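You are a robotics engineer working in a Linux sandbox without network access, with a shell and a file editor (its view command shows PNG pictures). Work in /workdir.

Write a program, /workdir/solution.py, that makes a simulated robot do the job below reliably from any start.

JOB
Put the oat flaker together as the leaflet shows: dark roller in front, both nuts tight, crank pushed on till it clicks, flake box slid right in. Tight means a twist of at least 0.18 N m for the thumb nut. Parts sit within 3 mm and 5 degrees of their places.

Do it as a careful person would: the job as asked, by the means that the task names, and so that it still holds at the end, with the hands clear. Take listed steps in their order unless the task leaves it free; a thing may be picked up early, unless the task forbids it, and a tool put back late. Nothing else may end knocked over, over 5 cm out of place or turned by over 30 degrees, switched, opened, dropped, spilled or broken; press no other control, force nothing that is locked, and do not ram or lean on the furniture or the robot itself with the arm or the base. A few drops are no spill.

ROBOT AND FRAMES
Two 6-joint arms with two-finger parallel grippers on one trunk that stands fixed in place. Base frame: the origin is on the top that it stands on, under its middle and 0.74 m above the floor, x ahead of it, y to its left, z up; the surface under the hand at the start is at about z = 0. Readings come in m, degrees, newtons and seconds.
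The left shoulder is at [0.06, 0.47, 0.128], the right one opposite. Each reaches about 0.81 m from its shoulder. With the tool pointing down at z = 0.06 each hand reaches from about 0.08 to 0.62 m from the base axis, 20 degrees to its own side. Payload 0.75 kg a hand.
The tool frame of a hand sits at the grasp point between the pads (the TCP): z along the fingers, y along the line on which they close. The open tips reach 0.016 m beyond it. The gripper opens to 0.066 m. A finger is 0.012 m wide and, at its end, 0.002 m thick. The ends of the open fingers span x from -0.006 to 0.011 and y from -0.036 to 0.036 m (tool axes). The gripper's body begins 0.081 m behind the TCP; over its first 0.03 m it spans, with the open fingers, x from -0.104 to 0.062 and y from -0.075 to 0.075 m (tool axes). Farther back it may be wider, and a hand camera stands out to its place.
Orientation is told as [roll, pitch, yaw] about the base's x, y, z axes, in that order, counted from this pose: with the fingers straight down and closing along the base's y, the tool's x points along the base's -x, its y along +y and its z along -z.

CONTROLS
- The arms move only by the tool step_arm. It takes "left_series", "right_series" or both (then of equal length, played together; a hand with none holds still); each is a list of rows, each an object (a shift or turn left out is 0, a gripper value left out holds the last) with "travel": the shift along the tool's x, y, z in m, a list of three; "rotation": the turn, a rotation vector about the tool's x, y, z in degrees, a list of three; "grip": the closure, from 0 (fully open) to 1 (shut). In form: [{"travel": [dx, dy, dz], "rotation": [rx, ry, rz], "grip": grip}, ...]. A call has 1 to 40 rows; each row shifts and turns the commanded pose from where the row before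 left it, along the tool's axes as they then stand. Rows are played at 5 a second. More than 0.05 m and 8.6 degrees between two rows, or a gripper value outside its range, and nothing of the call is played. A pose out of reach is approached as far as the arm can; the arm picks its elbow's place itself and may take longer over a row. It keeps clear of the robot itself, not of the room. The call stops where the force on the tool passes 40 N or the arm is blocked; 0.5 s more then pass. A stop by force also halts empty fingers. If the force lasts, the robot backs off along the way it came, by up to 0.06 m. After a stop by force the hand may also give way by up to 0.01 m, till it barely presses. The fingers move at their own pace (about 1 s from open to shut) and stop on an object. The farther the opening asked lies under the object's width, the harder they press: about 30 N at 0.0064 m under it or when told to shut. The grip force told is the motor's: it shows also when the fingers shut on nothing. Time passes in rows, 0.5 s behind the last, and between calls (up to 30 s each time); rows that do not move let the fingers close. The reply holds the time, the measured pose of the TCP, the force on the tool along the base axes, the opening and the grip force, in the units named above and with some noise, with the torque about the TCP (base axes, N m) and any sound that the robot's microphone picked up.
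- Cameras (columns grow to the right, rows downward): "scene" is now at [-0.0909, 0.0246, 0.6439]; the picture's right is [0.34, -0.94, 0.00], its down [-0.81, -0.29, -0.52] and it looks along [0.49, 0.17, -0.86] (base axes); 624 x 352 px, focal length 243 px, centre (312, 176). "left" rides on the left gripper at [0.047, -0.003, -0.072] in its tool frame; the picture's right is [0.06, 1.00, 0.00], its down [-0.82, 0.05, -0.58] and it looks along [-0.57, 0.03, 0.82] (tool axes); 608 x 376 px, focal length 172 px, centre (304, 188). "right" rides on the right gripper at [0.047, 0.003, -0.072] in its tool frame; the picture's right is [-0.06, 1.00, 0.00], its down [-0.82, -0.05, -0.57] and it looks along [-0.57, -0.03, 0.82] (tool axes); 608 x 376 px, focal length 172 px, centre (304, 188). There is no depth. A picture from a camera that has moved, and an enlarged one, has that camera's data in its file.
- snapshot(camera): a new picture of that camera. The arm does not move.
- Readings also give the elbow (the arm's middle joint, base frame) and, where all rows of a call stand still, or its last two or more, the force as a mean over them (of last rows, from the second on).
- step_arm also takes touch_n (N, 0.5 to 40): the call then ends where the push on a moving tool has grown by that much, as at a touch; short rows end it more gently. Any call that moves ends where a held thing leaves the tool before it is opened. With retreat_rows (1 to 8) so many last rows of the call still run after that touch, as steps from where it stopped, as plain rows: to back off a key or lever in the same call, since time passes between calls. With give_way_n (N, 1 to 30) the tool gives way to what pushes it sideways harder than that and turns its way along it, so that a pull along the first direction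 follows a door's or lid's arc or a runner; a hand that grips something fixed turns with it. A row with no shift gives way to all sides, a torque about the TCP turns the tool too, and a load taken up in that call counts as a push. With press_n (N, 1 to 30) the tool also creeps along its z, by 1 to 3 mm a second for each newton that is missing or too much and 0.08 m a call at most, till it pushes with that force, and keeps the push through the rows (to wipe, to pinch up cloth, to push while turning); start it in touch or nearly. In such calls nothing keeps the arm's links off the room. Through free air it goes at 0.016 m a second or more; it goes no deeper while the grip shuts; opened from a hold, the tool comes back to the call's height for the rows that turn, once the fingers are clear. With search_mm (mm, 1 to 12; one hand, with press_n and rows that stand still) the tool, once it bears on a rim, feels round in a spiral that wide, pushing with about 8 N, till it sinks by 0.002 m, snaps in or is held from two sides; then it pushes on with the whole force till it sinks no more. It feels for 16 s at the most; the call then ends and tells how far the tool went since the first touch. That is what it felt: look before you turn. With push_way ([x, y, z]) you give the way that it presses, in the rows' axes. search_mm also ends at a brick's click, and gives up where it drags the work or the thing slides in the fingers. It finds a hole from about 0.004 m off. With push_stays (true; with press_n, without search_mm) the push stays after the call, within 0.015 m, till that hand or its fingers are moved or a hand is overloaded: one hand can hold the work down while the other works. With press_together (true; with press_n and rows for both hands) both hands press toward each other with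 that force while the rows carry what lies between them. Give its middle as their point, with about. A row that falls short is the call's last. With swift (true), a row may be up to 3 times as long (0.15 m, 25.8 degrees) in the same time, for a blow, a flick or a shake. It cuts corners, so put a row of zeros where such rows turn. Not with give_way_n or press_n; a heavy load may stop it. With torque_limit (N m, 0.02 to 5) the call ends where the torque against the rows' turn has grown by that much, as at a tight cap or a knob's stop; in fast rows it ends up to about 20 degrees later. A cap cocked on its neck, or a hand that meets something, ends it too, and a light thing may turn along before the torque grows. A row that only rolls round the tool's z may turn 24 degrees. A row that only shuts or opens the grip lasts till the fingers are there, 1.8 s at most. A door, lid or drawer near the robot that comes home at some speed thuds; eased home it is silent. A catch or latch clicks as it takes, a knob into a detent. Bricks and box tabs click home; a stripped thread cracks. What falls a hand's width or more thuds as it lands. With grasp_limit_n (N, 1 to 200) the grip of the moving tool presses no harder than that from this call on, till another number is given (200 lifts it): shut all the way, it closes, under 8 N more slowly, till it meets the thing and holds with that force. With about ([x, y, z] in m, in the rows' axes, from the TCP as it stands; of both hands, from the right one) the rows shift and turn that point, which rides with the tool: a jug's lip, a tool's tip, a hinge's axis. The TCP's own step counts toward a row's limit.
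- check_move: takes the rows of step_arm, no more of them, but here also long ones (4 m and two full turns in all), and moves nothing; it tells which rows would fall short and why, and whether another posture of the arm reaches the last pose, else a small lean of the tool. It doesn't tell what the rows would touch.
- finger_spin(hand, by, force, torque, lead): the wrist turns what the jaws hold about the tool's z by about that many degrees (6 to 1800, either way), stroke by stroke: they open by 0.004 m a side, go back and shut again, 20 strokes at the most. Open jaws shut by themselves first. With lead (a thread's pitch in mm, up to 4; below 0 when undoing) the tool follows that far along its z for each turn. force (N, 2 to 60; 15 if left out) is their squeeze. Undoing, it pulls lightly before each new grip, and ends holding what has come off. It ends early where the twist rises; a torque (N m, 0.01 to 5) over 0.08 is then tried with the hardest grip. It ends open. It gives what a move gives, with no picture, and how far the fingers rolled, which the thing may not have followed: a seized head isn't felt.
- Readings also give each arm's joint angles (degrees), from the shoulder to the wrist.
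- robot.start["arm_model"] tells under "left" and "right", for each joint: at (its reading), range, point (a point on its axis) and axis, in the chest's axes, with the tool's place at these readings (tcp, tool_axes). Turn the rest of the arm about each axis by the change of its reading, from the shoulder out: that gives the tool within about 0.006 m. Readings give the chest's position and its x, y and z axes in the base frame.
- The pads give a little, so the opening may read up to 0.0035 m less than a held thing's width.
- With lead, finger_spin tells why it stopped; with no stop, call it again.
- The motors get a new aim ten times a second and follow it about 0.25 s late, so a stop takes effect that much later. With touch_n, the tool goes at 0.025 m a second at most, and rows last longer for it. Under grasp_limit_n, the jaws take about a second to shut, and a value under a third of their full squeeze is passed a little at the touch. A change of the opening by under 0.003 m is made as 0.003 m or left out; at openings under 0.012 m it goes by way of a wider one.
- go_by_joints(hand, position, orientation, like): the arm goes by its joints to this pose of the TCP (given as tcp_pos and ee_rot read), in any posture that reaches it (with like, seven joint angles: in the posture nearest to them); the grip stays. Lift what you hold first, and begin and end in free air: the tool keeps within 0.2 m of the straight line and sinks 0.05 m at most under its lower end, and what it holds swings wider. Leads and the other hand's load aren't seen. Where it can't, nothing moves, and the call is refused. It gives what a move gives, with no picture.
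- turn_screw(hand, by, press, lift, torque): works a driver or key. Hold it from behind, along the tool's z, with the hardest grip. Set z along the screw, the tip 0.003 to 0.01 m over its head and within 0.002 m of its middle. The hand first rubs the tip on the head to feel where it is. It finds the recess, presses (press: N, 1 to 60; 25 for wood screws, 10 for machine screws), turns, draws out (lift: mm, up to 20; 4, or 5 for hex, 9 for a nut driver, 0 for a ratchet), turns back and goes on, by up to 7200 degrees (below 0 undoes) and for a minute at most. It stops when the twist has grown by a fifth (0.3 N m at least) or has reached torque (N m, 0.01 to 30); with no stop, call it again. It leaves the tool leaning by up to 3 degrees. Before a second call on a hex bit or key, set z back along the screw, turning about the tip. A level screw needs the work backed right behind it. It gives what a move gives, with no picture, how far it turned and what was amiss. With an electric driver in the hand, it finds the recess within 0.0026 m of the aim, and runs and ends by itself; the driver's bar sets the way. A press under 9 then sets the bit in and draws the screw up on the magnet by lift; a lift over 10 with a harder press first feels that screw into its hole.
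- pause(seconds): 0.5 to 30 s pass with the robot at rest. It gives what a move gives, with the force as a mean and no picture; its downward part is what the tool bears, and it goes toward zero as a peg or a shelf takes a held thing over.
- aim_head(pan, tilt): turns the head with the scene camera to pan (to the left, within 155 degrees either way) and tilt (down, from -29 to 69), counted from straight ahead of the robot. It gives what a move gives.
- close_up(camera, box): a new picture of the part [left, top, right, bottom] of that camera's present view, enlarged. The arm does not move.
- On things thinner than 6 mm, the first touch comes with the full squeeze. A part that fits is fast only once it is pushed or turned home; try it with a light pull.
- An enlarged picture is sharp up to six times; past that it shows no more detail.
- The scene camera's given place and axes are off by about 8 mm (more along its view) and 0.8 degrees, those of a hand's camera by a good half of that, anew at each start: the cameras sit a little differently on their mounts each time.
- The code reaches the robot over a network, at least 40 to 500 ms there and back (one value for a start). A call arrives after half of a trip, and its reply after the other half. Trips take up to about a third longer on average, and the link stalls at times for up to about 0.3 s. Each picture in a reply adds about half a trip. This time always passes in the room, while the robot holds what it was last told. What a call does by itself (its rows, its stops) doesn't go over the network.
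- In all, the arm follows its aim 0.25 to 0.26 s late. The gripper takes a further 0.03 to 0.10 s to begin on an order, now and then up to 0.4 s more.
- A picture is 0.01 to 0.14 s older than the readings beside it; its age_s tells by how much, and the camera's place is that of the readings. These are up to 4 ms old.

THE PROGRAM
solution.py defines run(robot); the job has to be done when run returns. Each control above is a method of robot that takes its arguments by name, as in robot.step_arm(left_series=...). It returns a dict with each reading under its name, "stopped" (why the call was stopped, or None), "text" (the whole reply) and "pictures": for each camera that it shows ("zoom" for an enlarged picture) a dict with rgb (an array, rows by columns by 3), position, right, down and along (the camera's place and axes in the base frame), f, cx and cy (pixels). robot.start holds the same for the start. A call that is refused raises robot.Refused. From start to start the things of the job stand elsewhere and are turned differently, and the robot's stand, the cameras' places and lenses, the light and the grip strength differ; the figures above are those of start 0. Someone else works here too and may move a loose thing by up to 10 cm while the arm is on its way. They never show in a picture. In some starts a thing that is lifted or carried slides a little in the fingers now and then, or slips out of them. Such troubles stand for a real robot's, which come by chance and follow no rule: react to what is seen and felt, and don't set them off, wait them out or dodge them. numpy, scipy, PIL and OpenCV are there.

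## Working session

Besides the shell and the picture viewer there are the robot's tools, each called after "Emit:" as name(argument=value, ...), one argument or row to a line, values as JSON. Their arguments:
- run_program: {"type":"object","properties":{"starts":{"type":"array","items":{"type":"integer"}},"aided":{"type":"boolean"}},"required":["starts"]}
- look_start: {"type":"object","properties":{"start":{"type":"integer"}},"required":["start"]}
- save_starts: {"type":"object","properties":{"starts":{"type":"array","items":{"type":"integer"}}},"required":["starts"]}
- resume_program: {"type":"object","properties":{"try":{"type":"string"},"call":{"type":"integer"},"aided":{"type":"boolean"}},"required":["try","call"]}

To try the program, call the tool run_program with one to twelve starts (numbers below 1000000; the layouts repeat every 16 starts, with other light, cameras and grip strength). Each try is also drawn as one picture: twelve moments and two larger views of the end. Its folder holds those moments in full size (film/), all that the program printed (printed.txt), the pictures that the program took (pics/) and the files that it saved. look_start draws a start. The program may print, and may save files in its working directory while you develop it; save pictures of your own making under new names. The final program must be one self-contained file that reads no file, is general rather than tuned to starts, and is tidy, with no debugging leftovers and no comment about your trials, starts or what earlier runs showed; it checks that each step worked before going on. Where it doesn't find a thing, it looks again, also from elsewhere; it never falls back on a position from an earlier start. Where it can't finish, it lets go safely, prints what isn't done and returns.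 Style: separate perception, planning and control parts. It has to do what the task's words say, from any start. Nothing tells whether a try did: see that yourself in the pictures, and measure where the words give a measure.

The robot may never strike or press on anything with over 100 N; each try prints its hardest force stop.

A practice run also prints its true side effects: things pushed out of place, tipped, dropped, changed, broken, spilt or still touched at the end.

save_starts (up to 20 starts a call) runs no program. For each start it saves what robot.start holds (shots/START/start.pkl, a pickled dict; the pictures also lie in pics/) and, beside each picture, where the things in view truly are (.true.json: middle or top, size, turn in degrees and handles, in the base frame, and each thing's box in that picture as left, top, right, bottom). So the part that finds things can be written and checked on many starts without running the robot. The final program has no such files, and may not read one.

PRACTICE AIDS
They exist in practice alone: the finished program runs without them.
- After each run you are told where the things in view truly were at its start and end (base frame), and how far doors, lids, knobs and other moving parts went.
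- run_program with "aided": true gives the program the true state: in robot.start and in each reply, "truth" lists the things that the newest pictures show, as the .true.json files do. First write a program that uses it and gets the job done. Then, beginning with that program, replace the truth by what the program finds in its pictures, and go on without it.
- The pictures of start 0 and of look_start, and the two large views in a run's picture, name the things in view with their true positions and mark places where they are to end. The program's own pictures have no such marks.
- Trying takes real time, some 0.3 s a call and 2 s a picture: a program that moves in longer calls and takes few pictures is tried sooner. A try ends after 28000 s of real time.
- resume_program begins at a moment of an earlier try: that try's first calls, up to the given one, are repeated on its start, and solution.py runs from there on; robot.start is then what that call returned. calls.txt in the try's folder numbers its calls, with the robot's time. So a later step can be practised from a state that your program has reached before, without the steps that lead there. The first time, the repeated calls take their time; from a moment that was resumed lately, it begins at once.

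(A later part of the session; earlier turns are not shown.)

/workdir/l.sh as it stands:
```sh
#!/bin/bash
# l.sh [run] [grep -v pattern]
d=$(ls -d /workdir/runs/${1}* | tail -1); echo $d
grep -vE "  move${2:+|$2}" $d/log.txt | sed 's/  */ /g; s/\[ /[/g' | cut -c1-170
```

```bash
cd /workdir && ./l.sh "" sight
```

```text
/workdir/runs/022_start4
247 260 glide pads [-77.54 0.46 178.41] yaw -140.0 w 34.8 [2.1 7.8 2.7 -0.14 -0.05 -0.04] lag -0.2
249 262 stroke 0 pads [-76.91 1.69 177.34] yaw 141.1 w 24.1 [1.9 10.1 3.1 -0.15 0.04 0. ] lag 0.9
253 267 stroke 1 pads [-78.75 2.91 182.56] yaw 141.2 w 24.1 [3.5 13. 2.4 -0.11 -0.01 0.04] lag 0.9
255 274 glide pads [-76.48 0.39 179.78] yaw -139.9 w 34.8 [1.8 7.4 3.8 -0.15 -0.07 -0.02] lag -0.2
257 276 stroke 2 pads [-76.34 1.12 179.22] yaw 141.1 w 24.1 [3.1 9.9 3.1 -0.2 0.03 0.02] lag 0.7
259 283 glide pads [-77.86 0.49 176.74] yaw -139.5 w 34.8 [1.1 8.4 4.1 -0.21 -0.12 0.01] lag -0.2
261 285 stroke 3 pads [-76.45 1.23 176.5 ] yaw 141.3 w 24.1 [1.7 10.4 5.4 -0.11 0.03 0.03] lag 0.7
265 290 stroke 4 pads [-79.25 3.21 179.22] yaw 141.5 w 24.5 [2.2 12.9 1.9 -0.05 -0.03 0.06] lag 0.5
267 297 glide pads [-78.28 0.32 175.98] yaw -140.2 w 34.2 [0. 6.8 3.3 -0.14 -0.12 -0.06] lag -0.2
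269 299 stroke 5 pads [-76.53 1.45 175.65] yaw 140.9 w 24.1 [0.3 10.5 5. -0.06 -0.01 -0.02] lag 1.2
271 306 glide pads [-77.78 0.22 177.51] yaw -140.2 w 34.8 [-3.7 4.7 3.9 -0.13 -0.26 -0.17] lag -0.2
273 308 stroke 6 pads [-76.25 1.32 177.36] yaw 141.4 w 24.1 [-2.7 4.4 -0.2 0.15 -0.09 0.03] lag 1.6
275 315 glide pads [-75.99 -0.11 180.15] yaw -140.1 w 34.8 [-3.8 5.1 5.8 -0.15 -0.28 -0.2 ] lag -0.2
277 317 stroke 7 pads [-74.67 0.01 179.02] yaw 141.7 w 24.1 [-4. 2.2 1.7 0.14 -0.14 0.08] lag 1.8
279 324 glide pads [-78.16 1.09 177. ] yaw -139.6 w 34.7 [-5.1 4.9 7.3 -0.21 -0.36 -0.21] lag -0.2
281 327 stroke 8 pads [-75.26 0.43 176.15] yaw 141.7 w 24.1 [-3.3 -1. 1.4 0.09 -0.08 0.03] lag 1.5
285 332 stroke 9 pads [-77.88 2.08 182.38] yaw 142.0 w 24.1 [-3. 4. 2.8 0.02 -0.08 0.05] lag 1.5
287 338 glide pads [-75.68 -0.6 180.25] yaw -140.0 w 34.7 [-4.8 4. 7.9 -0.24 -0.36 -0.21] lag -0.2
289 341 stroke 10 pads [-75.77 0.61 179.55] yaw 141.8 w 25.2 [-4.4 2.7 6.7 0.06 -0.05 0.06] lag 1.7
291 348 glide pads [-78.38 -0.77 176.4 ] yaw -140.1 w 34.7 [-7.6 -0.8 2.2 -0.1 -0.32 -0.33] lag -0.2
293 351 stroke 11 pads [-77.25 1.84 176.17] yaw 141.4 w 24.8 [-5.7 5.9 3.3 0.13 -0.02 0.01] lag 1.4
297 356 stroke 12 pads [-78.48 2.47 181.16] yaw 142.1 w 24.1 [-4.6 8.5 9.8 -0.12 0. 0.03] lag 1.9
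299 362 glide pads [-75.69 0.88 180.45] yaw -140.2 w 34.7 [-7.1 2.4 10.3 -0.19 -0.54 -0.36] lag -0.2
301 365 stroke 13 pads [-73.98 -0.61 177.72] yaw 142.1 w 24.1 [-5.3 2. 8.6 -0.14 0.04 0.09] lag 2.4
303 371 glide pads [-77.62 -6.98 176.54] yaw -144.2 w 37.1 [-16.4 -15.2 9.3 0.4 -0.88 -1.33] lag -0.2
305 374 stroke 14 pads [-76.28 1.31 176.25] yaw 142.3 w 24.1 [-5.5 1.7 7.8 0.05 -0.04 0.03] lag 6.1
309 379 stroke 15 pads [-76.98 1.31 180.08] yaw 142.2 w 24.3 [-7.9 1.3 6.7 0.05 0.02 0.03] lag 6.0
311 386 glide pads [-79.62 5.14 175.35] yaw -135.8 w 34.8 [-13.5 -6.8 6. -0.17 -1.1 -0.49] lag -0.2
313 388 !! step_arm stopped in row 4 (right hand): the torque grew by the amount asked; the commanded pose is now the measured one
313 388 STOP stopped in row 4 (right hand): the torque grew by the amount asked; the commanded pose is now the measured one
313 388 stroke 16 pads [-70.88 -0.18 174.28] yaw 166.9 w 24.1 [-2.6 -0.1 -0.2 -0.19 0.03 -0.02] lag 0.0
313 388 CHECKPOINT s9 call 313
316 395 shut pads [-75.56 1.87 178.86] yaw -139.6 w 24.8 [-1.1 7.4 1.5 -0.13 0. -0.01] lag -0.1
317 396 more pads [-75.56 1.88 178.86] yaw -139.7 w 24.8 [0.4 7.2 6.2 -0.24 0.06 0.05] lag 0.8
318 396 more pads [-75.5 1.83 178.85] yaw -140.9 w 24.8 [0. 8.4 4.9 -0.26 0.02 0.06] lag 0.6
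319 397 more pads [-75.43 1.88 178.76] yaw -142.0 w 24.8 [-0.1 7.1 5.3 -0.24 0.03 0.07] lag 0.5
320 398 more pads [-75.45 1.81 178.75] yaw -142.7 w 24.8 [-0.6 6.7 5.6 -0.28 -0.01 0.03] lag 0.8
321 399 more pads [-75.49 1.77 178.85] yaw -144.1 w 24.8 [-2.3 1.5 0.6 0.09 -0.06 0.05] lag 0.4
322 400 more pads [-75.41 1.8 178.85] yaw -144.9 w 24.8 [-2.6 -1.2 -4.5 0.21 -0.1 0.01] lag 0.6
323 400 more pads [-75.43 1.75 178.76] yaw -145.9 w 24.8 [0.9 7.4 5.9 -0.28 0.03 0.01] lag 0.6
324 401 more pads [-75.36 1.79 178.86] yaw -146.8 w 24.8 [-1.7 2.1 -0.4 0.05 -0.12 0.05] lag 0.7
325 402 more pads [-75.39 1.74 178.76] yaw -148.0 w 24.8 [-0.6 7.5 5.7 -0.24 -0.03 0.02] lag 0.5
326 403 more pads [-75.4 1.58 178.56] yaw -148.7 w 24.8 [-2. 1.5 -2.2 0.09 -0.12 0.02] lag 0.9
327 404 more pads [-75.31 1.51 178.45] yaw -153.6 w 24.8 [-0.9 4.1 3.4 -0.07 -0.04 0.03] lag 1.0
328 404 more pads [-75.1 1.56 178.36] yaw -158.9 w 24.8 [0. 3.2 3.8 -0.13 -0.03 0.02] lag 0.7
329 405 more pads [-75.06 1.51 178.35] yaw -164.0 w 24.8 [-0.8 0.1 -0.4 -0.01 -0.1 0.05] lag 0.6
330 406 more pads [-75. 1.26 178.45] yaw -168.9 w 24.8 [-3.3 -3.4 -1.7 0.11 -0.13 0.04] lag 0.7
331 407 more pads [-75.02 1.21 178.44] yaw -173.9 w 24.8 [-2.7 -2.8 0.1 0.17 -0.07 0.06] lag 0.7
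332 408 more pads [-74.92 1.17 178.54] yaw -179.0 w 24.8 [-2.6 -2.7 -0.3 0.15 -0.07 0.08] lag 0.6
333 408 more pads [-74.9 1.1 178.44] yaw 176.4 w 24.8 [-3.1 -5.3 2.6 0.1 -0.06 0.06] lag 1.1
334 409 more pads [-75.16 0.95 178.35] yaw 171.4 w 24.8 [-3.1 -4.6 0.2 0.22 -0.08 0.07] lag 1.0
335 410 more pads [-75.08 0.81 178.35] yaw 166.1 w 24.8 [-4.6 -5.4 -0.9 0.24 -0.12 0.11] lag 0.8
336 411 more pads [-75.2 0.55 178.35] yaw 161.1 w 24.8 [-4.5 -7.8 -0.2 0.18 -0.13 0.07] lag 0.8
337 412 open pads [-72.68 0.48 178.86] yaw 160.6 w 34.8 [-0.4 -1.6 -1.5 -0.1 0.08 0. ] lag 0.6
```

```bash
cd /workdir && ls && wc -l src/*.py && cat build.sh l.sh && cat x_dev.py
```

```text
an1.py
an2.py
an3.py
ba1.py
build.sh
dev.py
dimfit.py
e1.py
e2.py
e3.py
e4.py
grid.py
k1.py
l.sh
m.py
mont.py
p1.py
pics
runs
s1.py
s2.py
s3.py
s4.py
shots
solution.py
src
start0
sv
sv.py
t1.py
t2.py
t3.py
t4.py
t5.py
t6.py
t7.py
t8.py
t9.py
tmp
util.py
x_base.py
x_dev.py
x_e1.py
x_e2.py
x_i1.py
x_n1.py
x_n2.py
x_rig.py
x_run.py
   93 src/10_geometry.py
  246 src/20_shapes.py
  262 src/30_vision.py
  147 src/35_search.py
  121 src/50_kinematics.py
  114 src/55_paths.py
  180 src/60_grasps.py
  144 src/70_arm.py
  283 src/80_bench.py
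  107 src/90_job.py
 1697 total
#!/bin/bash
# build.sh LAST [run step] ; env X=extra file
cd /workdir
cat src/*.py x_dev.py $X > solution.py
if [ -n "$2" ]; then echo "RESUME=('$2',$3)"; grep "CHECKPOINT s$3" runs/$2/log.txt >&2; else echo "RESUME=None"; fi >> solution.py
echo "LAST=$1" >> solution.py
python -c "import ast;ast.parse(open('solution.py').read())"
#!/bin/bash
# l.sh [run] [grep -v pattern]
d=$(ls -d /workdir/runs/${1}* | tail -1); echo $d
grep -vE "  move${2:+|$2}" $d/log.txt | sed 's/  */ /g; s/\[ /[/g' | cut -c1-170


import pickle, os, time, traceback
np.set_printoptions(precision=2,suppress=True,linewidth=200)
_log=[]; _n=[0,0.0]; _last=[None]
def fmt(tw): return '[%5.1f %5.1f %5.1f |%5.2f %5.2f %5.2f]'%tuple(np.r_[tw[:3]/MM,tw[3:]/DEG])
def where(T): return '(%.0f %.0f %.0f %.0f°)'%(*(T[:3,3]/MM),heading(T))
def say(*a,level=0):
    s='%d %3.0f '%tuple(_n)+' '.join(map(str,a)); open('log.txt','a').write(s+'\n')
def keep(pic,items,screens,again=False):
    if not again or _last[0] is None or _last[0][0] is not pic: _last[0]=(pic,cv2.resize(pic.rgb[:,:,::-1].astype(np.uint8),None,fx=2,fy=2,interpolation=cv2.INTER_CUBIC))
    im=_last[0][1]
    for sh,T in items:
        idx=visible_edges(pic,sh,T,screens,most=700)
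        for u,v in (pic.project(apply(T,sh.points[idx]))+0.5)*2-0.5: cv2.circle(im,(int(round(u*16)),int(round(v*16))),11,(255,0,0) if sh is BODY else (0,0,255),-1,cv2.LINE_AA,4)
    cv2.imwrite('k%03d.jpg'%_n[0],im)
    pickle.dump(dict(rgb=pic.rgb.astype(np.uint8),camera=pic.camera,f=pic.f,cx=pic.cx+.5,cy=pic.cy+.5,tint=pic.tint,items=[(_name(s),T) for s,T in items],screens=[(_name(s),T,m) for s,T,m in screens]),open('k%03d%s.pkl'%(_n[0],'b'*again),'wb'))
def _name(s):
    for k,v in globals().items():
        if v is s: return k
    return round(s.pieces[0].corners[4:,1].min()*2000-.3)
class Proxy:
    def __init__(s,robot,start): s._r=robot; s.start=start; s.Refused=robot.Refused
    def __getattr__(s,name):
        def f(**k):
            r=getattr(s._r,name)(**k); _n[0]+=1
            if 'time_s' in r: _n[1]=r['time_s']
            extra=[l for l in r['text'].split('\n') if not l.startswith(('time_s','left_','right_','chest','head pan','left joints','right joints'))] if name not in('snapshot','close_up') else []
            if extra: say('   !!',name,' / '.join(extra))
            return r
        return f
def dump(job,name):
    st=dict(start=job.robot.start,n=list(_n),job={k:v for k,v in job.__dict__.items() if k not in('robot','arms','things','body','wide')},
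        things={n:{k:v for k,v in t.__dict__.items() if k in('pose','seated','known')} for n,t in job.things.items()},
        arms=[({k:v for k,v in a.__dict__.items() if k not in('robot','linkage','gauge','held')},a.gauge.state,a.gauge.covariance,a.held and a.held.name) for a in job.arms])
    pickle.dump(st,open(name+'.state','wb')); say('CHECKPOINT',name,'call',_n[0])
def restore(robot,path):
    st=pickle.load(open(path,'rb')); job=Job(Proxy(robot,st['start'])); job.__dict__.update(st['job']); _n[:]=st['n']
    for n,d in st['things'].items(): job.things[n].__dict__.update(d)
    for a,(d,x,P,h) in zip(job.arms,st['arms']): a.__dict__.update(d); a.gauge._set(x); a.gauge.covariance=P; a.held=h and job.things[h]
    job.picture(None)
    return job
def run(robot):
    if RESUME: job=restore(robot,'/workdir/runs/%s/s%d.state'%RESUME)
    else: job=Job(Proxy(robot,dict(robot.start)))
    try:
        for i,step in enumerate(job.steps()):
            if RESUME and i<=RESUME[1] or i>LAST: continue
            job.insist(step); dump(job,'s%d'%i)
        if 'extra' in globals(): extra(job)
    except Exception: 
        say(traceback.format_exc()); print(traceback.format_exc()[-150:])
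```

```bash
cd /workdir && cat src/00* src/10_geometry.py src/20_shapes.py 2>/dev/null
```

```text
import functools
import itertools

import cv2
import numpy as np
from scipy.spatial.transform import Rotation

MM = 0.001
DEG = np.pi / 180
X, Y, Z = np.eye(3)
HANDS = ("left", "right")


class Trouble(Exception):
    """A step did not work out."""


# ======================================================================================
# Geometry: poses are 4 x 4 matrices, twists are (shift, rotation vector)
# ======================================================================================

def turn(vector):
    return Rotation.from_rotvec(vector).as_matrix()


def rotvec(matrix):
    return Rotation.from_matrix(matrix[:3, :3]).as_rotvec()


def pose(place=(0, 0, 0), axes=None):
    T = np.eye(4)
    T[:3, 3] = place
    if axes is not None:
        T[:3, :3] = axes
    return T


def shift(x=0.0, y=0.0, z=0.0):
    """A pure shift, given in millimetres."""
    return pose(np.array([x, y, z], float) * MM)


def spin(axis, degrees):
    return pose(axes=turn(axis * degrees * DEG))


def inv(T):
    return pose(-T[:3, :3].T @ T[:3, 3], T[:3, :3].T)


def apply(T, points):
    return np.asarray(points) @ T[:3, :3].T + T[:3, 3]


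def nudge(T, twist):
    """Shift T and turn it about its own origin, both along the outer frame's axes."""
    return pose(T[:3, 3] + twist[:3], turn(twist[3:]) @ T[:3, :3])


def gap(start, end):
    """The twist that nudges start into end."""
    return np.r_[end[:3, 3] - start[:3, 3], rotvec(end[:3, :3] @ start[:3, :3].T)]


def carry(start, end):
    """The matrix that restates a twist about the point start as one about the point end."""
    M = np.eye(6)
    M[:3, 3:] = np.cross(np.eye(3), end - start).T
    return M


def turned(T):
    """The matrix that restates a twist along T's axes as one along the outer frame's."""
    return np.kron(np.eye(2), T[:3, :3])


def norm(vector):
    return float(np.linalg.norm(vector))


def unit(vector):
    return vector / np.maximum(np.linalg.norm(vector, axis=-1, keepdims=True), 1e-12)


def heading(T):
    """The direction of T's x axis seen from above, in degrees."""
    return np.arctan2(T[1, 0], T[0, 0]) / DEG


def spread(mm, degrees):
    """Standard deviations of a twist."""
    return np.r_[np.ones(3) * mm * MM, np.ones(3) * degrees * DEG]


# ======================================================================================
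# Shapes: every thing is a union of convex pieces; sizes are in millimetres
# ======================================================================================

class Piece:
    """The convex solid between two polygons that have equally many corners."""

    def __init__(self, low, high, stuff):
        low, high = np.array(low, float) * MM, np.array(high, float) * MM
        self.stuff = stuff
        self.corners = np.vstack([low, high])
        count = len(low)
        ahead = np.roll(np.arange(count), -1)
        sides = np.cross(high[ahead] - low, high - low[ahead])
        caps = [np.cross(ring[1] - ring[0], ring[2] - ring[1]) for ring in (low, high)]
        normals = unit(np.vstack([sides, unit(np.array(caps) / MM ** 2)]) / MM ** 2)
        anchors = np.vstack([low, low[:1], high[:1]])
        outward = np.sign(np.sum(normals * (anchors - self.corners.mean(0)), axis=1))
        self.normals = normals * outward[:, None]
        self.offsets = np.sum(self.normals * anchors, axis=1)
        self.edges = []
        for i, j in enumerate(ahead):
            n = self.normals
            self.edges += [(low[i], low[j], n[i], n[count]), (high[i], high[j], n[i], n[count + 1]),
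                           (low[j], high[j], n[i], n[j])]

    def holds(self, points):
        return np.all(points @ self.normals.T <= self.offsets, axis=-1)

    def hides(self, eye, points, margin):
        """Which points lie behind this piece, grown by margin, when seen from eye."""
        room = self.offsets + margin - self.normals @ eye
        rate = (points - eye) @ self.normals.T
        with np.errstate(divide="ignore", invalid="ignore"):
            cut = room / rate
        enter = np.where(rate < 0, cut, 0).max(1)
        leave = np.where(rate > 0, cut, 1).min(1)
        return enter < np.minimum(leave, 1)


def at_level(outline, axis, level):
    return np.insert(np.array(outline, float), axis, level, axis=1)


def prism(outline, axis, span, stuff, far_outline=None):
    far = outline if far_outline is None else far_outline
    return Piece(at_level(outline, axis, span[0]), at_level(far, axis, span[1]), stuff)


def oblong(a, b):
    return [(a[0], b[0]), (a[1], b[0]), (a[1], b[1]), (a[0], b[1])]


def block(x, y, z, stuff):
    return prism(oblong(x, y), 2, z, stuff)


def circle(centre, radius, count=32):
    angles = np.arange(count) * 2 * np.pi / count
    return np.array(centre) + radius * np.c_[np.cos(angles), np.sin(angles)]


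def rod(axis, centre, radius, span, stuff):
    return prism(circle(centre, radius, 32 if radius > 5 else 20), axis, span, stuff)


def rim(axis, centre, radius, level, facing, stuff):
    """The edge round a hole in a face whose normal points along facing (+1 or -1) times the axis."""
    ring = at_level(circle(centre, radius, 24), axis, level) * MM
    inward = unit(ring.mean(0) - ring)
    return [(ring[i - 1], ring[i], np.eye(3)[axis] * facing, inward[i], stuff) for i in range(len(ring))]


def opening(half_x, half_y, level, stuff):
    """The edge round an oblong opening in a top face."""
    ring = at_level(oblong((-half_x, half_x), (-half_y, half_y)), 2, level) * MM
    return [(ring[i - 1], ring[i], Z, unit(ring.mean(0) - (ring[i - 1] + ring[i]) / 2), stuff) for i in range(4)]


def thinned(points, spacing):
    return points[np.unique(np.round(points / spacing), axis=0, return_index=True)[1]]


class Shape:
    """Pieces, and points along those of their edges that can show in a picture."""

    def __init__(self, pieces, rims=(), spacing=1.0):
        self.pieces = pieces
        self.corners = np.vstack([piece.corners for piece in pieces])
        self.middle = (self.corners.min(0) + self.corners.max(0)) / 2
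        self.radius = np.linalg.norm(self.corners - self.middle, axis=1).max()
        self.stuffs = sorted({piece.stuff for piece in pieces})
        edges = [edge + (piece.stuff,) for piece in pieces for edge in piece.edges]
        rows = []
        for index, (a, b, first, second, stuff) in enumerate(edges + list(rims)):
            count = max(1, round(norm(b - a) / (spacing * MM)))
            for part in (np.arange(count) + 0.5) / count:
                rows.append(np.r_[a + part * (b - a), unit(b - a), first, second,
                                  self.stuffs.index(stuff), index >= len(edges)])
        rows = np.array(rows)
        self.skin = thinned(np.vstack([self.corners, rows[:, :3]]), 5 * MM)
        rows = rows[(rows[:, 13] > 0) | self._stands_out(rows[:, :3], rows[:, 3:6], rows[:, 6:9], rows[:, 9:12])]
        self.points, self.tangents, self.first, self.second = np.split(rows[:, :12], 4, axis=1)
        self.stuff = rows[:, 12].astype(int)
        self.sharp = np.sum(self.first * self.second, axis=1) < np.cos(30 * DEG)

    def _stands_out(self, points, tangents, first, second):
        """Edges that no other piece covers or carries on."""
        covered = np.zeros(len(points), bool)
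        for own, other in ((first, second), (second, first)):
            along = unit(np.cross(tangents, own))
            along *= -np.sign(np.sum(along * other, axis=1))[:, None]
            probe = points + 0.3 * MM * along + 0.1 * MM * own
            for piece in self.pieces:
                covered |= piece.holds(probe)
        return ~covered

    def hides(self, eye, points, margin):
        hidden = np.zeros(len(points), bool)
        for piece in self.pieces:
            hidden |= piece.hides(eye, points, margin)
        return hidden

    def distance(self, points):
        """How far the points lie outside the shape, at the least; below 0 inside."""
        return np.min([(points @ piece.normals.T - piece.offsets).max(1) for piece in self.pieces], axis=0)


PLATE_TOP, SLOT_FLOOR, WALL_TOP, BLOCK_TOP, STUD_TOP = 6, 93.2, 140, 152, 168
SLOT_X, WALL_Y, STUD_X = 18.5, 39, 76
AXLE_Z, SHAFT_END, LID, NUT_HEIGHT = SLOT_FLOOR + 4.5, 73, 4, 14


def make_body():
    """Origin on the table between the slots; x to the back, the crank's side is -y."""
    pieces = [block((-125, 90), (-70, 70), (0, PLATE_TOP), "wood")]
    for side in ((31, 47), (-47, -31)):
        outlines = [oblong((-90, 90), (PLATE_TOP, SLOT_FLOOR)),
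                    [(-13, SLOT_FLOOR), (13, SLOT_FLOOR), (13, WALL_TOP - 6), (10.1, WALL_TOP),
                     (-10.1, WALL_TOP), (-13, WALL_TOP - 6)]]
        for end in (1, -1):
            outlines.append([(24 * end, SLOT_FLOOR), (90 * end, SLOT_FLOOR), (90 * end, WALL_TOP),
                             (26.9 * end, WALL_TOP), (24 * end, WALL_TOP - 6)])
        pieces += [prism(outline, 1, side, "wood") for outline in outlines]
    pieces += [block((-90, -62), (-31, 31), (100, BLOCK_TOP), "wood"),
               block((62, 90), (-31, 31), (PLATE_TOP, BLOCK_TOP), "wood")]
    pieces += [rod(2, (x, 0), 3, (BLOCK_TOP, STUD_TOP), "steel") for x in (-STUD_X, STUD_X)]
    return Shape(pieces, spacing=2.0)


def make_roller(stuff, drives):
    """Origin in the middle of the drum, the shaft along y; the crank's end is -y."""
    pieces = [rod(1, (0, 0), 18, (-29, 29), stuff), rod(1, (0, 0), 4.5, (-SHAFT_END if drives else -56, 56), "steel")]
    return Shape(pieces + ([rod(1, (0, 0), 8.3, (-55.8, -50), "brass")] if drives else []))


def make_keeper():
    """Origin between the feet, the bar along x."""
    pieces = [block((-30, 30), (-8, 8), (37, 48), "white")]
    for x in (-SLOT_X, SLOT_X):
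        leg = [(x - 5, 37), (x - 5, 3.5), (x - 3.8, 0), (x + 3.8, 0), (x + 5, 3.5), (x + 5, 37)]
        pieces.append(prism(leg, 1, (-8, 8), "white"))
    return Shape(pieces)


def make_hopper():
    """Origin under the middle of the lid, the holes along x."""
    mouth = oblong((-36, 36), (-28, 28))
    pieces = [block((-90, 90), (-47, 47), (0, LID), "green"), prism(mouth, 2, (30, 56), "green"),
              prism(oblong((-14, 14), (-14, 14)), 2, (LID, 30), "green", mouth)]
    holes = [edge for x in (-STUD_X, STUD_X) for edge in rim(2, (x, 0), 3.45, LID, 1, "green")]
    return Shape(pieces, holes + opening(33, 25, 56, "green"), spacing=1.5)


def make_nut():
    """Origin in the middle of the lower face."""
    return Shape([rod(2, (0, 0), 12.6, (4.2, NUT_HEIGHT - 0.8), "brass"), rod(2, (0, 0), 6.8, (0, 4.2), "brass")],
                 rim(2, (0, 0), 3.2, NUT_HEIGHT - 0.5, 1, "brass"))


def make_crank():
    """Origin in the mouth of the socket, which faces +y; the arm runs along x."""
    return Shape([rod(1, (0, 0), 9.8, (-28, 0), "black"), block((0, 68.5), (-27.5, -22.5), (-6.7, 6.7), "black"),
                  rod(1, (62, 0), 10.1, (-77.5, -27.5), "red")])


def make_box():
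    """Origin under the middle of the tray; the knob is at -x."""
    return Shape([block((-75, 75), (-29, 29), (0, 43.5), "wood"), block((-103, -75), (-8, 8), (16, 35), "red")],
                 opening(70.2, 24.2, 43.5, "wood"), spacing=1.5)


def make_rest():
    """The board that the rollers lie on; origin under its middle."""
    return Shape([block((-70, 70), (-40, 40), (0, 12), "wood")], spacing=2.0)


def make_leaflet():
    """Origin in the middle of the lower edge; the sheet leans back along x."""
    sheet = prism([(0, 1), (150, 265), (153, 264), (3, 1)], 1, (-210, 210), "white")
    return Shape([sheet, block((3, 193), (-210, 210), (0, 1), "white")], spacing=5.0)


def make_stand():
    """The robot's own camera mast and the feet of its arms."""
    pieces = [rod(2, (0, 0), 52, (0, 25), "black"), rod(2, (0, 0), 38, (25, 70), "black"),
              prism(circle((0, 0), 28), 2, (70, 500), "black", circle((-80, 0), 28))]
    for y in (470, -470):
        pieces += [rod(2, (60, y), 108, (0, 20), "black"), rod(2, (60, y), 70, (20, 160), "black")]
    return Shape(pieces, spacing=30.0)


FINGER_TIP, PAD_X, FULL_OPENING = 15.5, 3.5, 66


def finger(opening, side, back):
    """The tapering part of a finger in the tool's frame, from back to the tip."""
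    tip, slope = np.array([-0.8, 9.0, 0.15, 1.75]), np.array([-0.347, 0.211, 0.093, 0.412])
    ends = [oblong(v[:2], side * (opening / 2 + v[2:])) for v in (tip + slope * (FINGER_TIP - back), tip)]
    return prism(ends[0], 2, (back, FINGER_TIP), "black", ends[1])


def make_fingertips(opening):
    """The straight front parts of the fingers; only their outline shows in a picture."""
    shape = Shape([finger(opening, side, -25) for side in (1, -1)])
    shape.sharp[:] = False
    return shape


@functools.lru_cache(maxsize=None)
def make_hand(opening, whole=True):
    """The fingers in the tool's frame; whole adds the rail, the cameras and the motor."""
    pieces = []
    for side in (1, -1):
        pieces += [finger(opening, side, -48),
                   block((-23, 25), side * (opening / 2 + np.array([6, 31])), (-81, -45), "black")]
    if whole:
        pieces += [block((-24, 24), (-75, 75), (-111, -81), "black"), block((24, 62), (-13, 13), (-100, -64), "black"),
                   block((-113, -56), (-24, 24), (-140, -94), "black"), block((-60, 32), (-35, 35), (-180, -111), "black")]
    return Shape(pieces, spacing=5.0)


BODY, KEEPER, HOPPER, NUT, CRANK, BOX = make_body(), make_keeper(), make_hopper(), make_nut(), make_crank(), make_box()
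DARK_ROLLER, PALE_ROLLER = make_roller("black", True), make_roller("white", False)
REST, LEAFLET, STAND = make_rest(), make_leaflet(), make_stand()
```

```bash
cd /workdir && cat src/70_arm.py
```

```text
# ======================================================================================
# Control: one arm with its gripper and camera
# ======================================================================================

PLAY = np.array([0.12, 1.1, 0.3, 0.2, 0.2, 0.22]) * DEG
RUN_UP = np.array([0.5, -1.0, -1.2, -1.3, 1.2, 1.2]) * DEG
EASING = (0.75, 0.5, 0.3, 0.15, 0.05)


class Arm:
    """Moves by joint angles. Friction lets each joint trail its aim by up to PLAY, so the aim leads by that much."""

    def __init__(self, robot, side):
        self.robot, self.side = robot, side
        self.linkage = Linkage(robot.start, side)
        self.gauge = Gauge(self.linkage)
        picture = robot.start["pictures"][side]
        self.nominal = inv(tool_pose(robot.start, side)) @ Picture(picture).camera
        self.mount, _ = find_mount(picture, self.nominal, robot.start[side + "_width"] / MM)
        self.tint, self.calibrated = Picture(picture).tint, False
        self.held, self.hold = None, None
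        outward = np.sign(self.linkage.shoulder[1])
        self.parking = self.linkage.inverse(pointing_down([0.27, 0.42 * outward, 0.29], -70 * outward))
        self.q = None
        self._read(robot.start)
        self.aim = self.q.copy()

    def _read(self, reply):
        side = self.side
        self._stands_at(tool_pose(reply, side), np.delete(reply[side + "_joint angles"], 2) * DEG)
        self.opening = reply[side + "_width"] / MM
        self.wrench = np.r_[reply[side + "_contact_force"], reply[side + "_wrist_torque"]]
        self.text = reply["text"]

    def _stands_at(self, T, otherwise):
        q = self.linkage.inverse(T)
        q = otherwise if q is None else q
        if self.q is not None:
            self.gauge.forget(q - self.q)
        self.q = q

    def tool(self):
        return self.gauge.tool(self.q)

    def load(self):
        """The held thing as a list of (shape, pose in the tool's frame)."""
        return [(self.held.shape, self.hold)] if self.held else []

    def posture(self, T):
        q = self.gauge.joints(T)
        if q is None or self.linkage.slack(q) < -2:
            raise Trouble(f"the {self.side} hand does not reach that far")
        return q

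    def picture(self, box=None):
        """A picture from the hand's camera, or of a part of its view, with the camera's pose as the gauge has it."""
        if box is None:
            data = self.robot.snapshot(camera=self.side)["pictures"][self.side]
        else:
            data = self.robot.close_up(camera=self.side, box=box)["pictures"]["zoom"]
        picture = Picture(data, tint=None if box is None and self.held is None else self.tint)
        self._stands_at(picture.camera @ inv(self.nominal), self.q)
        picture.camera, self.tint = self.tool() @ self.mount, picture.tint
        return picture

    def send(self, aims, opening=None, **options):
        """Take the aim through the postures, one row each. Gives the reason for a stop, or None."""
        rows, last, width = [], self.linkage.forward(self.aim), self.opening
        for q in aims:
            T = self.linkage.forward(q)
            step = inv(last) @ T
            rows.append({"travel": step[:3, 3].tolist(), "rotation": (rotvec(step) / DEG).tolist()})
            last = T
        if opening is not None:
            rows[0]["grip"] = float(np.clip(1 - opening / FULL_OPENING, 0, 1))
        for first in range(0, len(rows), 40):
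            reply = self.robot.step_arm(**{self.side + "_series": rows[first:first + 40]}, **options)
            self._read(reply)
            stop = reply["stopped"] or ("out of reach" if "out of reach" in self.text else None)
            if stop:
                say("   STOP", stop)  # dev
                self.aim = self.q.copy()
                self._check_load(width)
                return stop
        self.aim = np.array(aims[-1])
        self._check_load(width)
        return None

    def _check_load(self, width):
        if self.held and self.opening < min(width - 4, 0.6 * width):
            thing, self.held = self.held, None
            thing.lose(self.tool()[:3, 3])
            raise Trouble(f"the {thing.name} slipped out of the fingers")

    def follow(self, postures, step=0.035, opening=None, free=True, **options):
        """Go through the postures to the last. In free air, where the joints end tells how far the aim is ahead."""
        start = self.q
        path = between(self.linkage, [start] + list(postures), step, 7.5 * DEG * min(1, step / 0.02))
        lead, way, aims = self.aim - start, np.zeros(6), []
        for last, q in zip([start] + path, path):
            moves = np.abs(q - last) > 1e-4
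            way = np.where(moves, np.sign(q - last), way)
            lead = np.where(moves, way * PLAY, lead)
            aims.append(q + lead)
        stop = self.send(between(self.linkage, [self.aim] + aims, 0.048, 8.3 * DEG) + aims[-1:], opening, **options)
        if free and not stop:
            trust = np.clip(0.6 + norm(path[-1] - start) / (60 * DEG), 0, 1)
            self.aim = self.aim + trust * np.abs(way) * (self.q + way * PLAY - self.aim)
        say("   move", self.side, "dq", np.round((path[-1] - start) / DEG, 2), "err", np.round((self.q - path[-1]) / DEG, 2), "F", self.wrench[:3], level=2)  # dev
        return stop

    def line(self, start, end):
        """Postures that take the tool straight from one pose to the other."""
        twist = gap(start, end)
        count = int(norm(twist[:3]) / 0.02) + 1
        return [self.posture(nudge(start, twist * (i + 1) / count)) for i in range(count)]

    def straight(self, T, step=0.02, **options):
        return self.follow(self.line(self.tool(), T), step, **options)

    def glide(self, start, end, **options):
        """Go to the pose start and ease from there into end.

        Joints stick and then jump on short moves, so each is given a run-up that it is done with halfway."""
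        first, last = self.posture(start), self.posture(end)
        way = np.where(np.abs(first - last) > 0.1 * DEG, np.sign(first - last), np.sign(RUN_UP))
        extra = way * np.maximum(np.abs(RUN_UP) - np.abs(first - last), 0)
        path = [self.posture(nudge(end, gap(end, start) * part)) + extra * max(0, 2 * part - 1) for part in EASING]
        return self.follow([first + extra] + path + [last], 0.012, **options)

    def error(self, T, point):
        """The twist about the point from the tool's pose to T."""
        local = pose(apply(inv(T), point))
        return gap(self.tool() @ local, T @ local)

    def grip(self, opening, **options):
        """Set the fingers to the opening; 0 shuts them on whatever is between them."""
        self.send([self.aim], opening, **options)

    def release(self, opening):
        self.held = None
        self.grip(opening)
```

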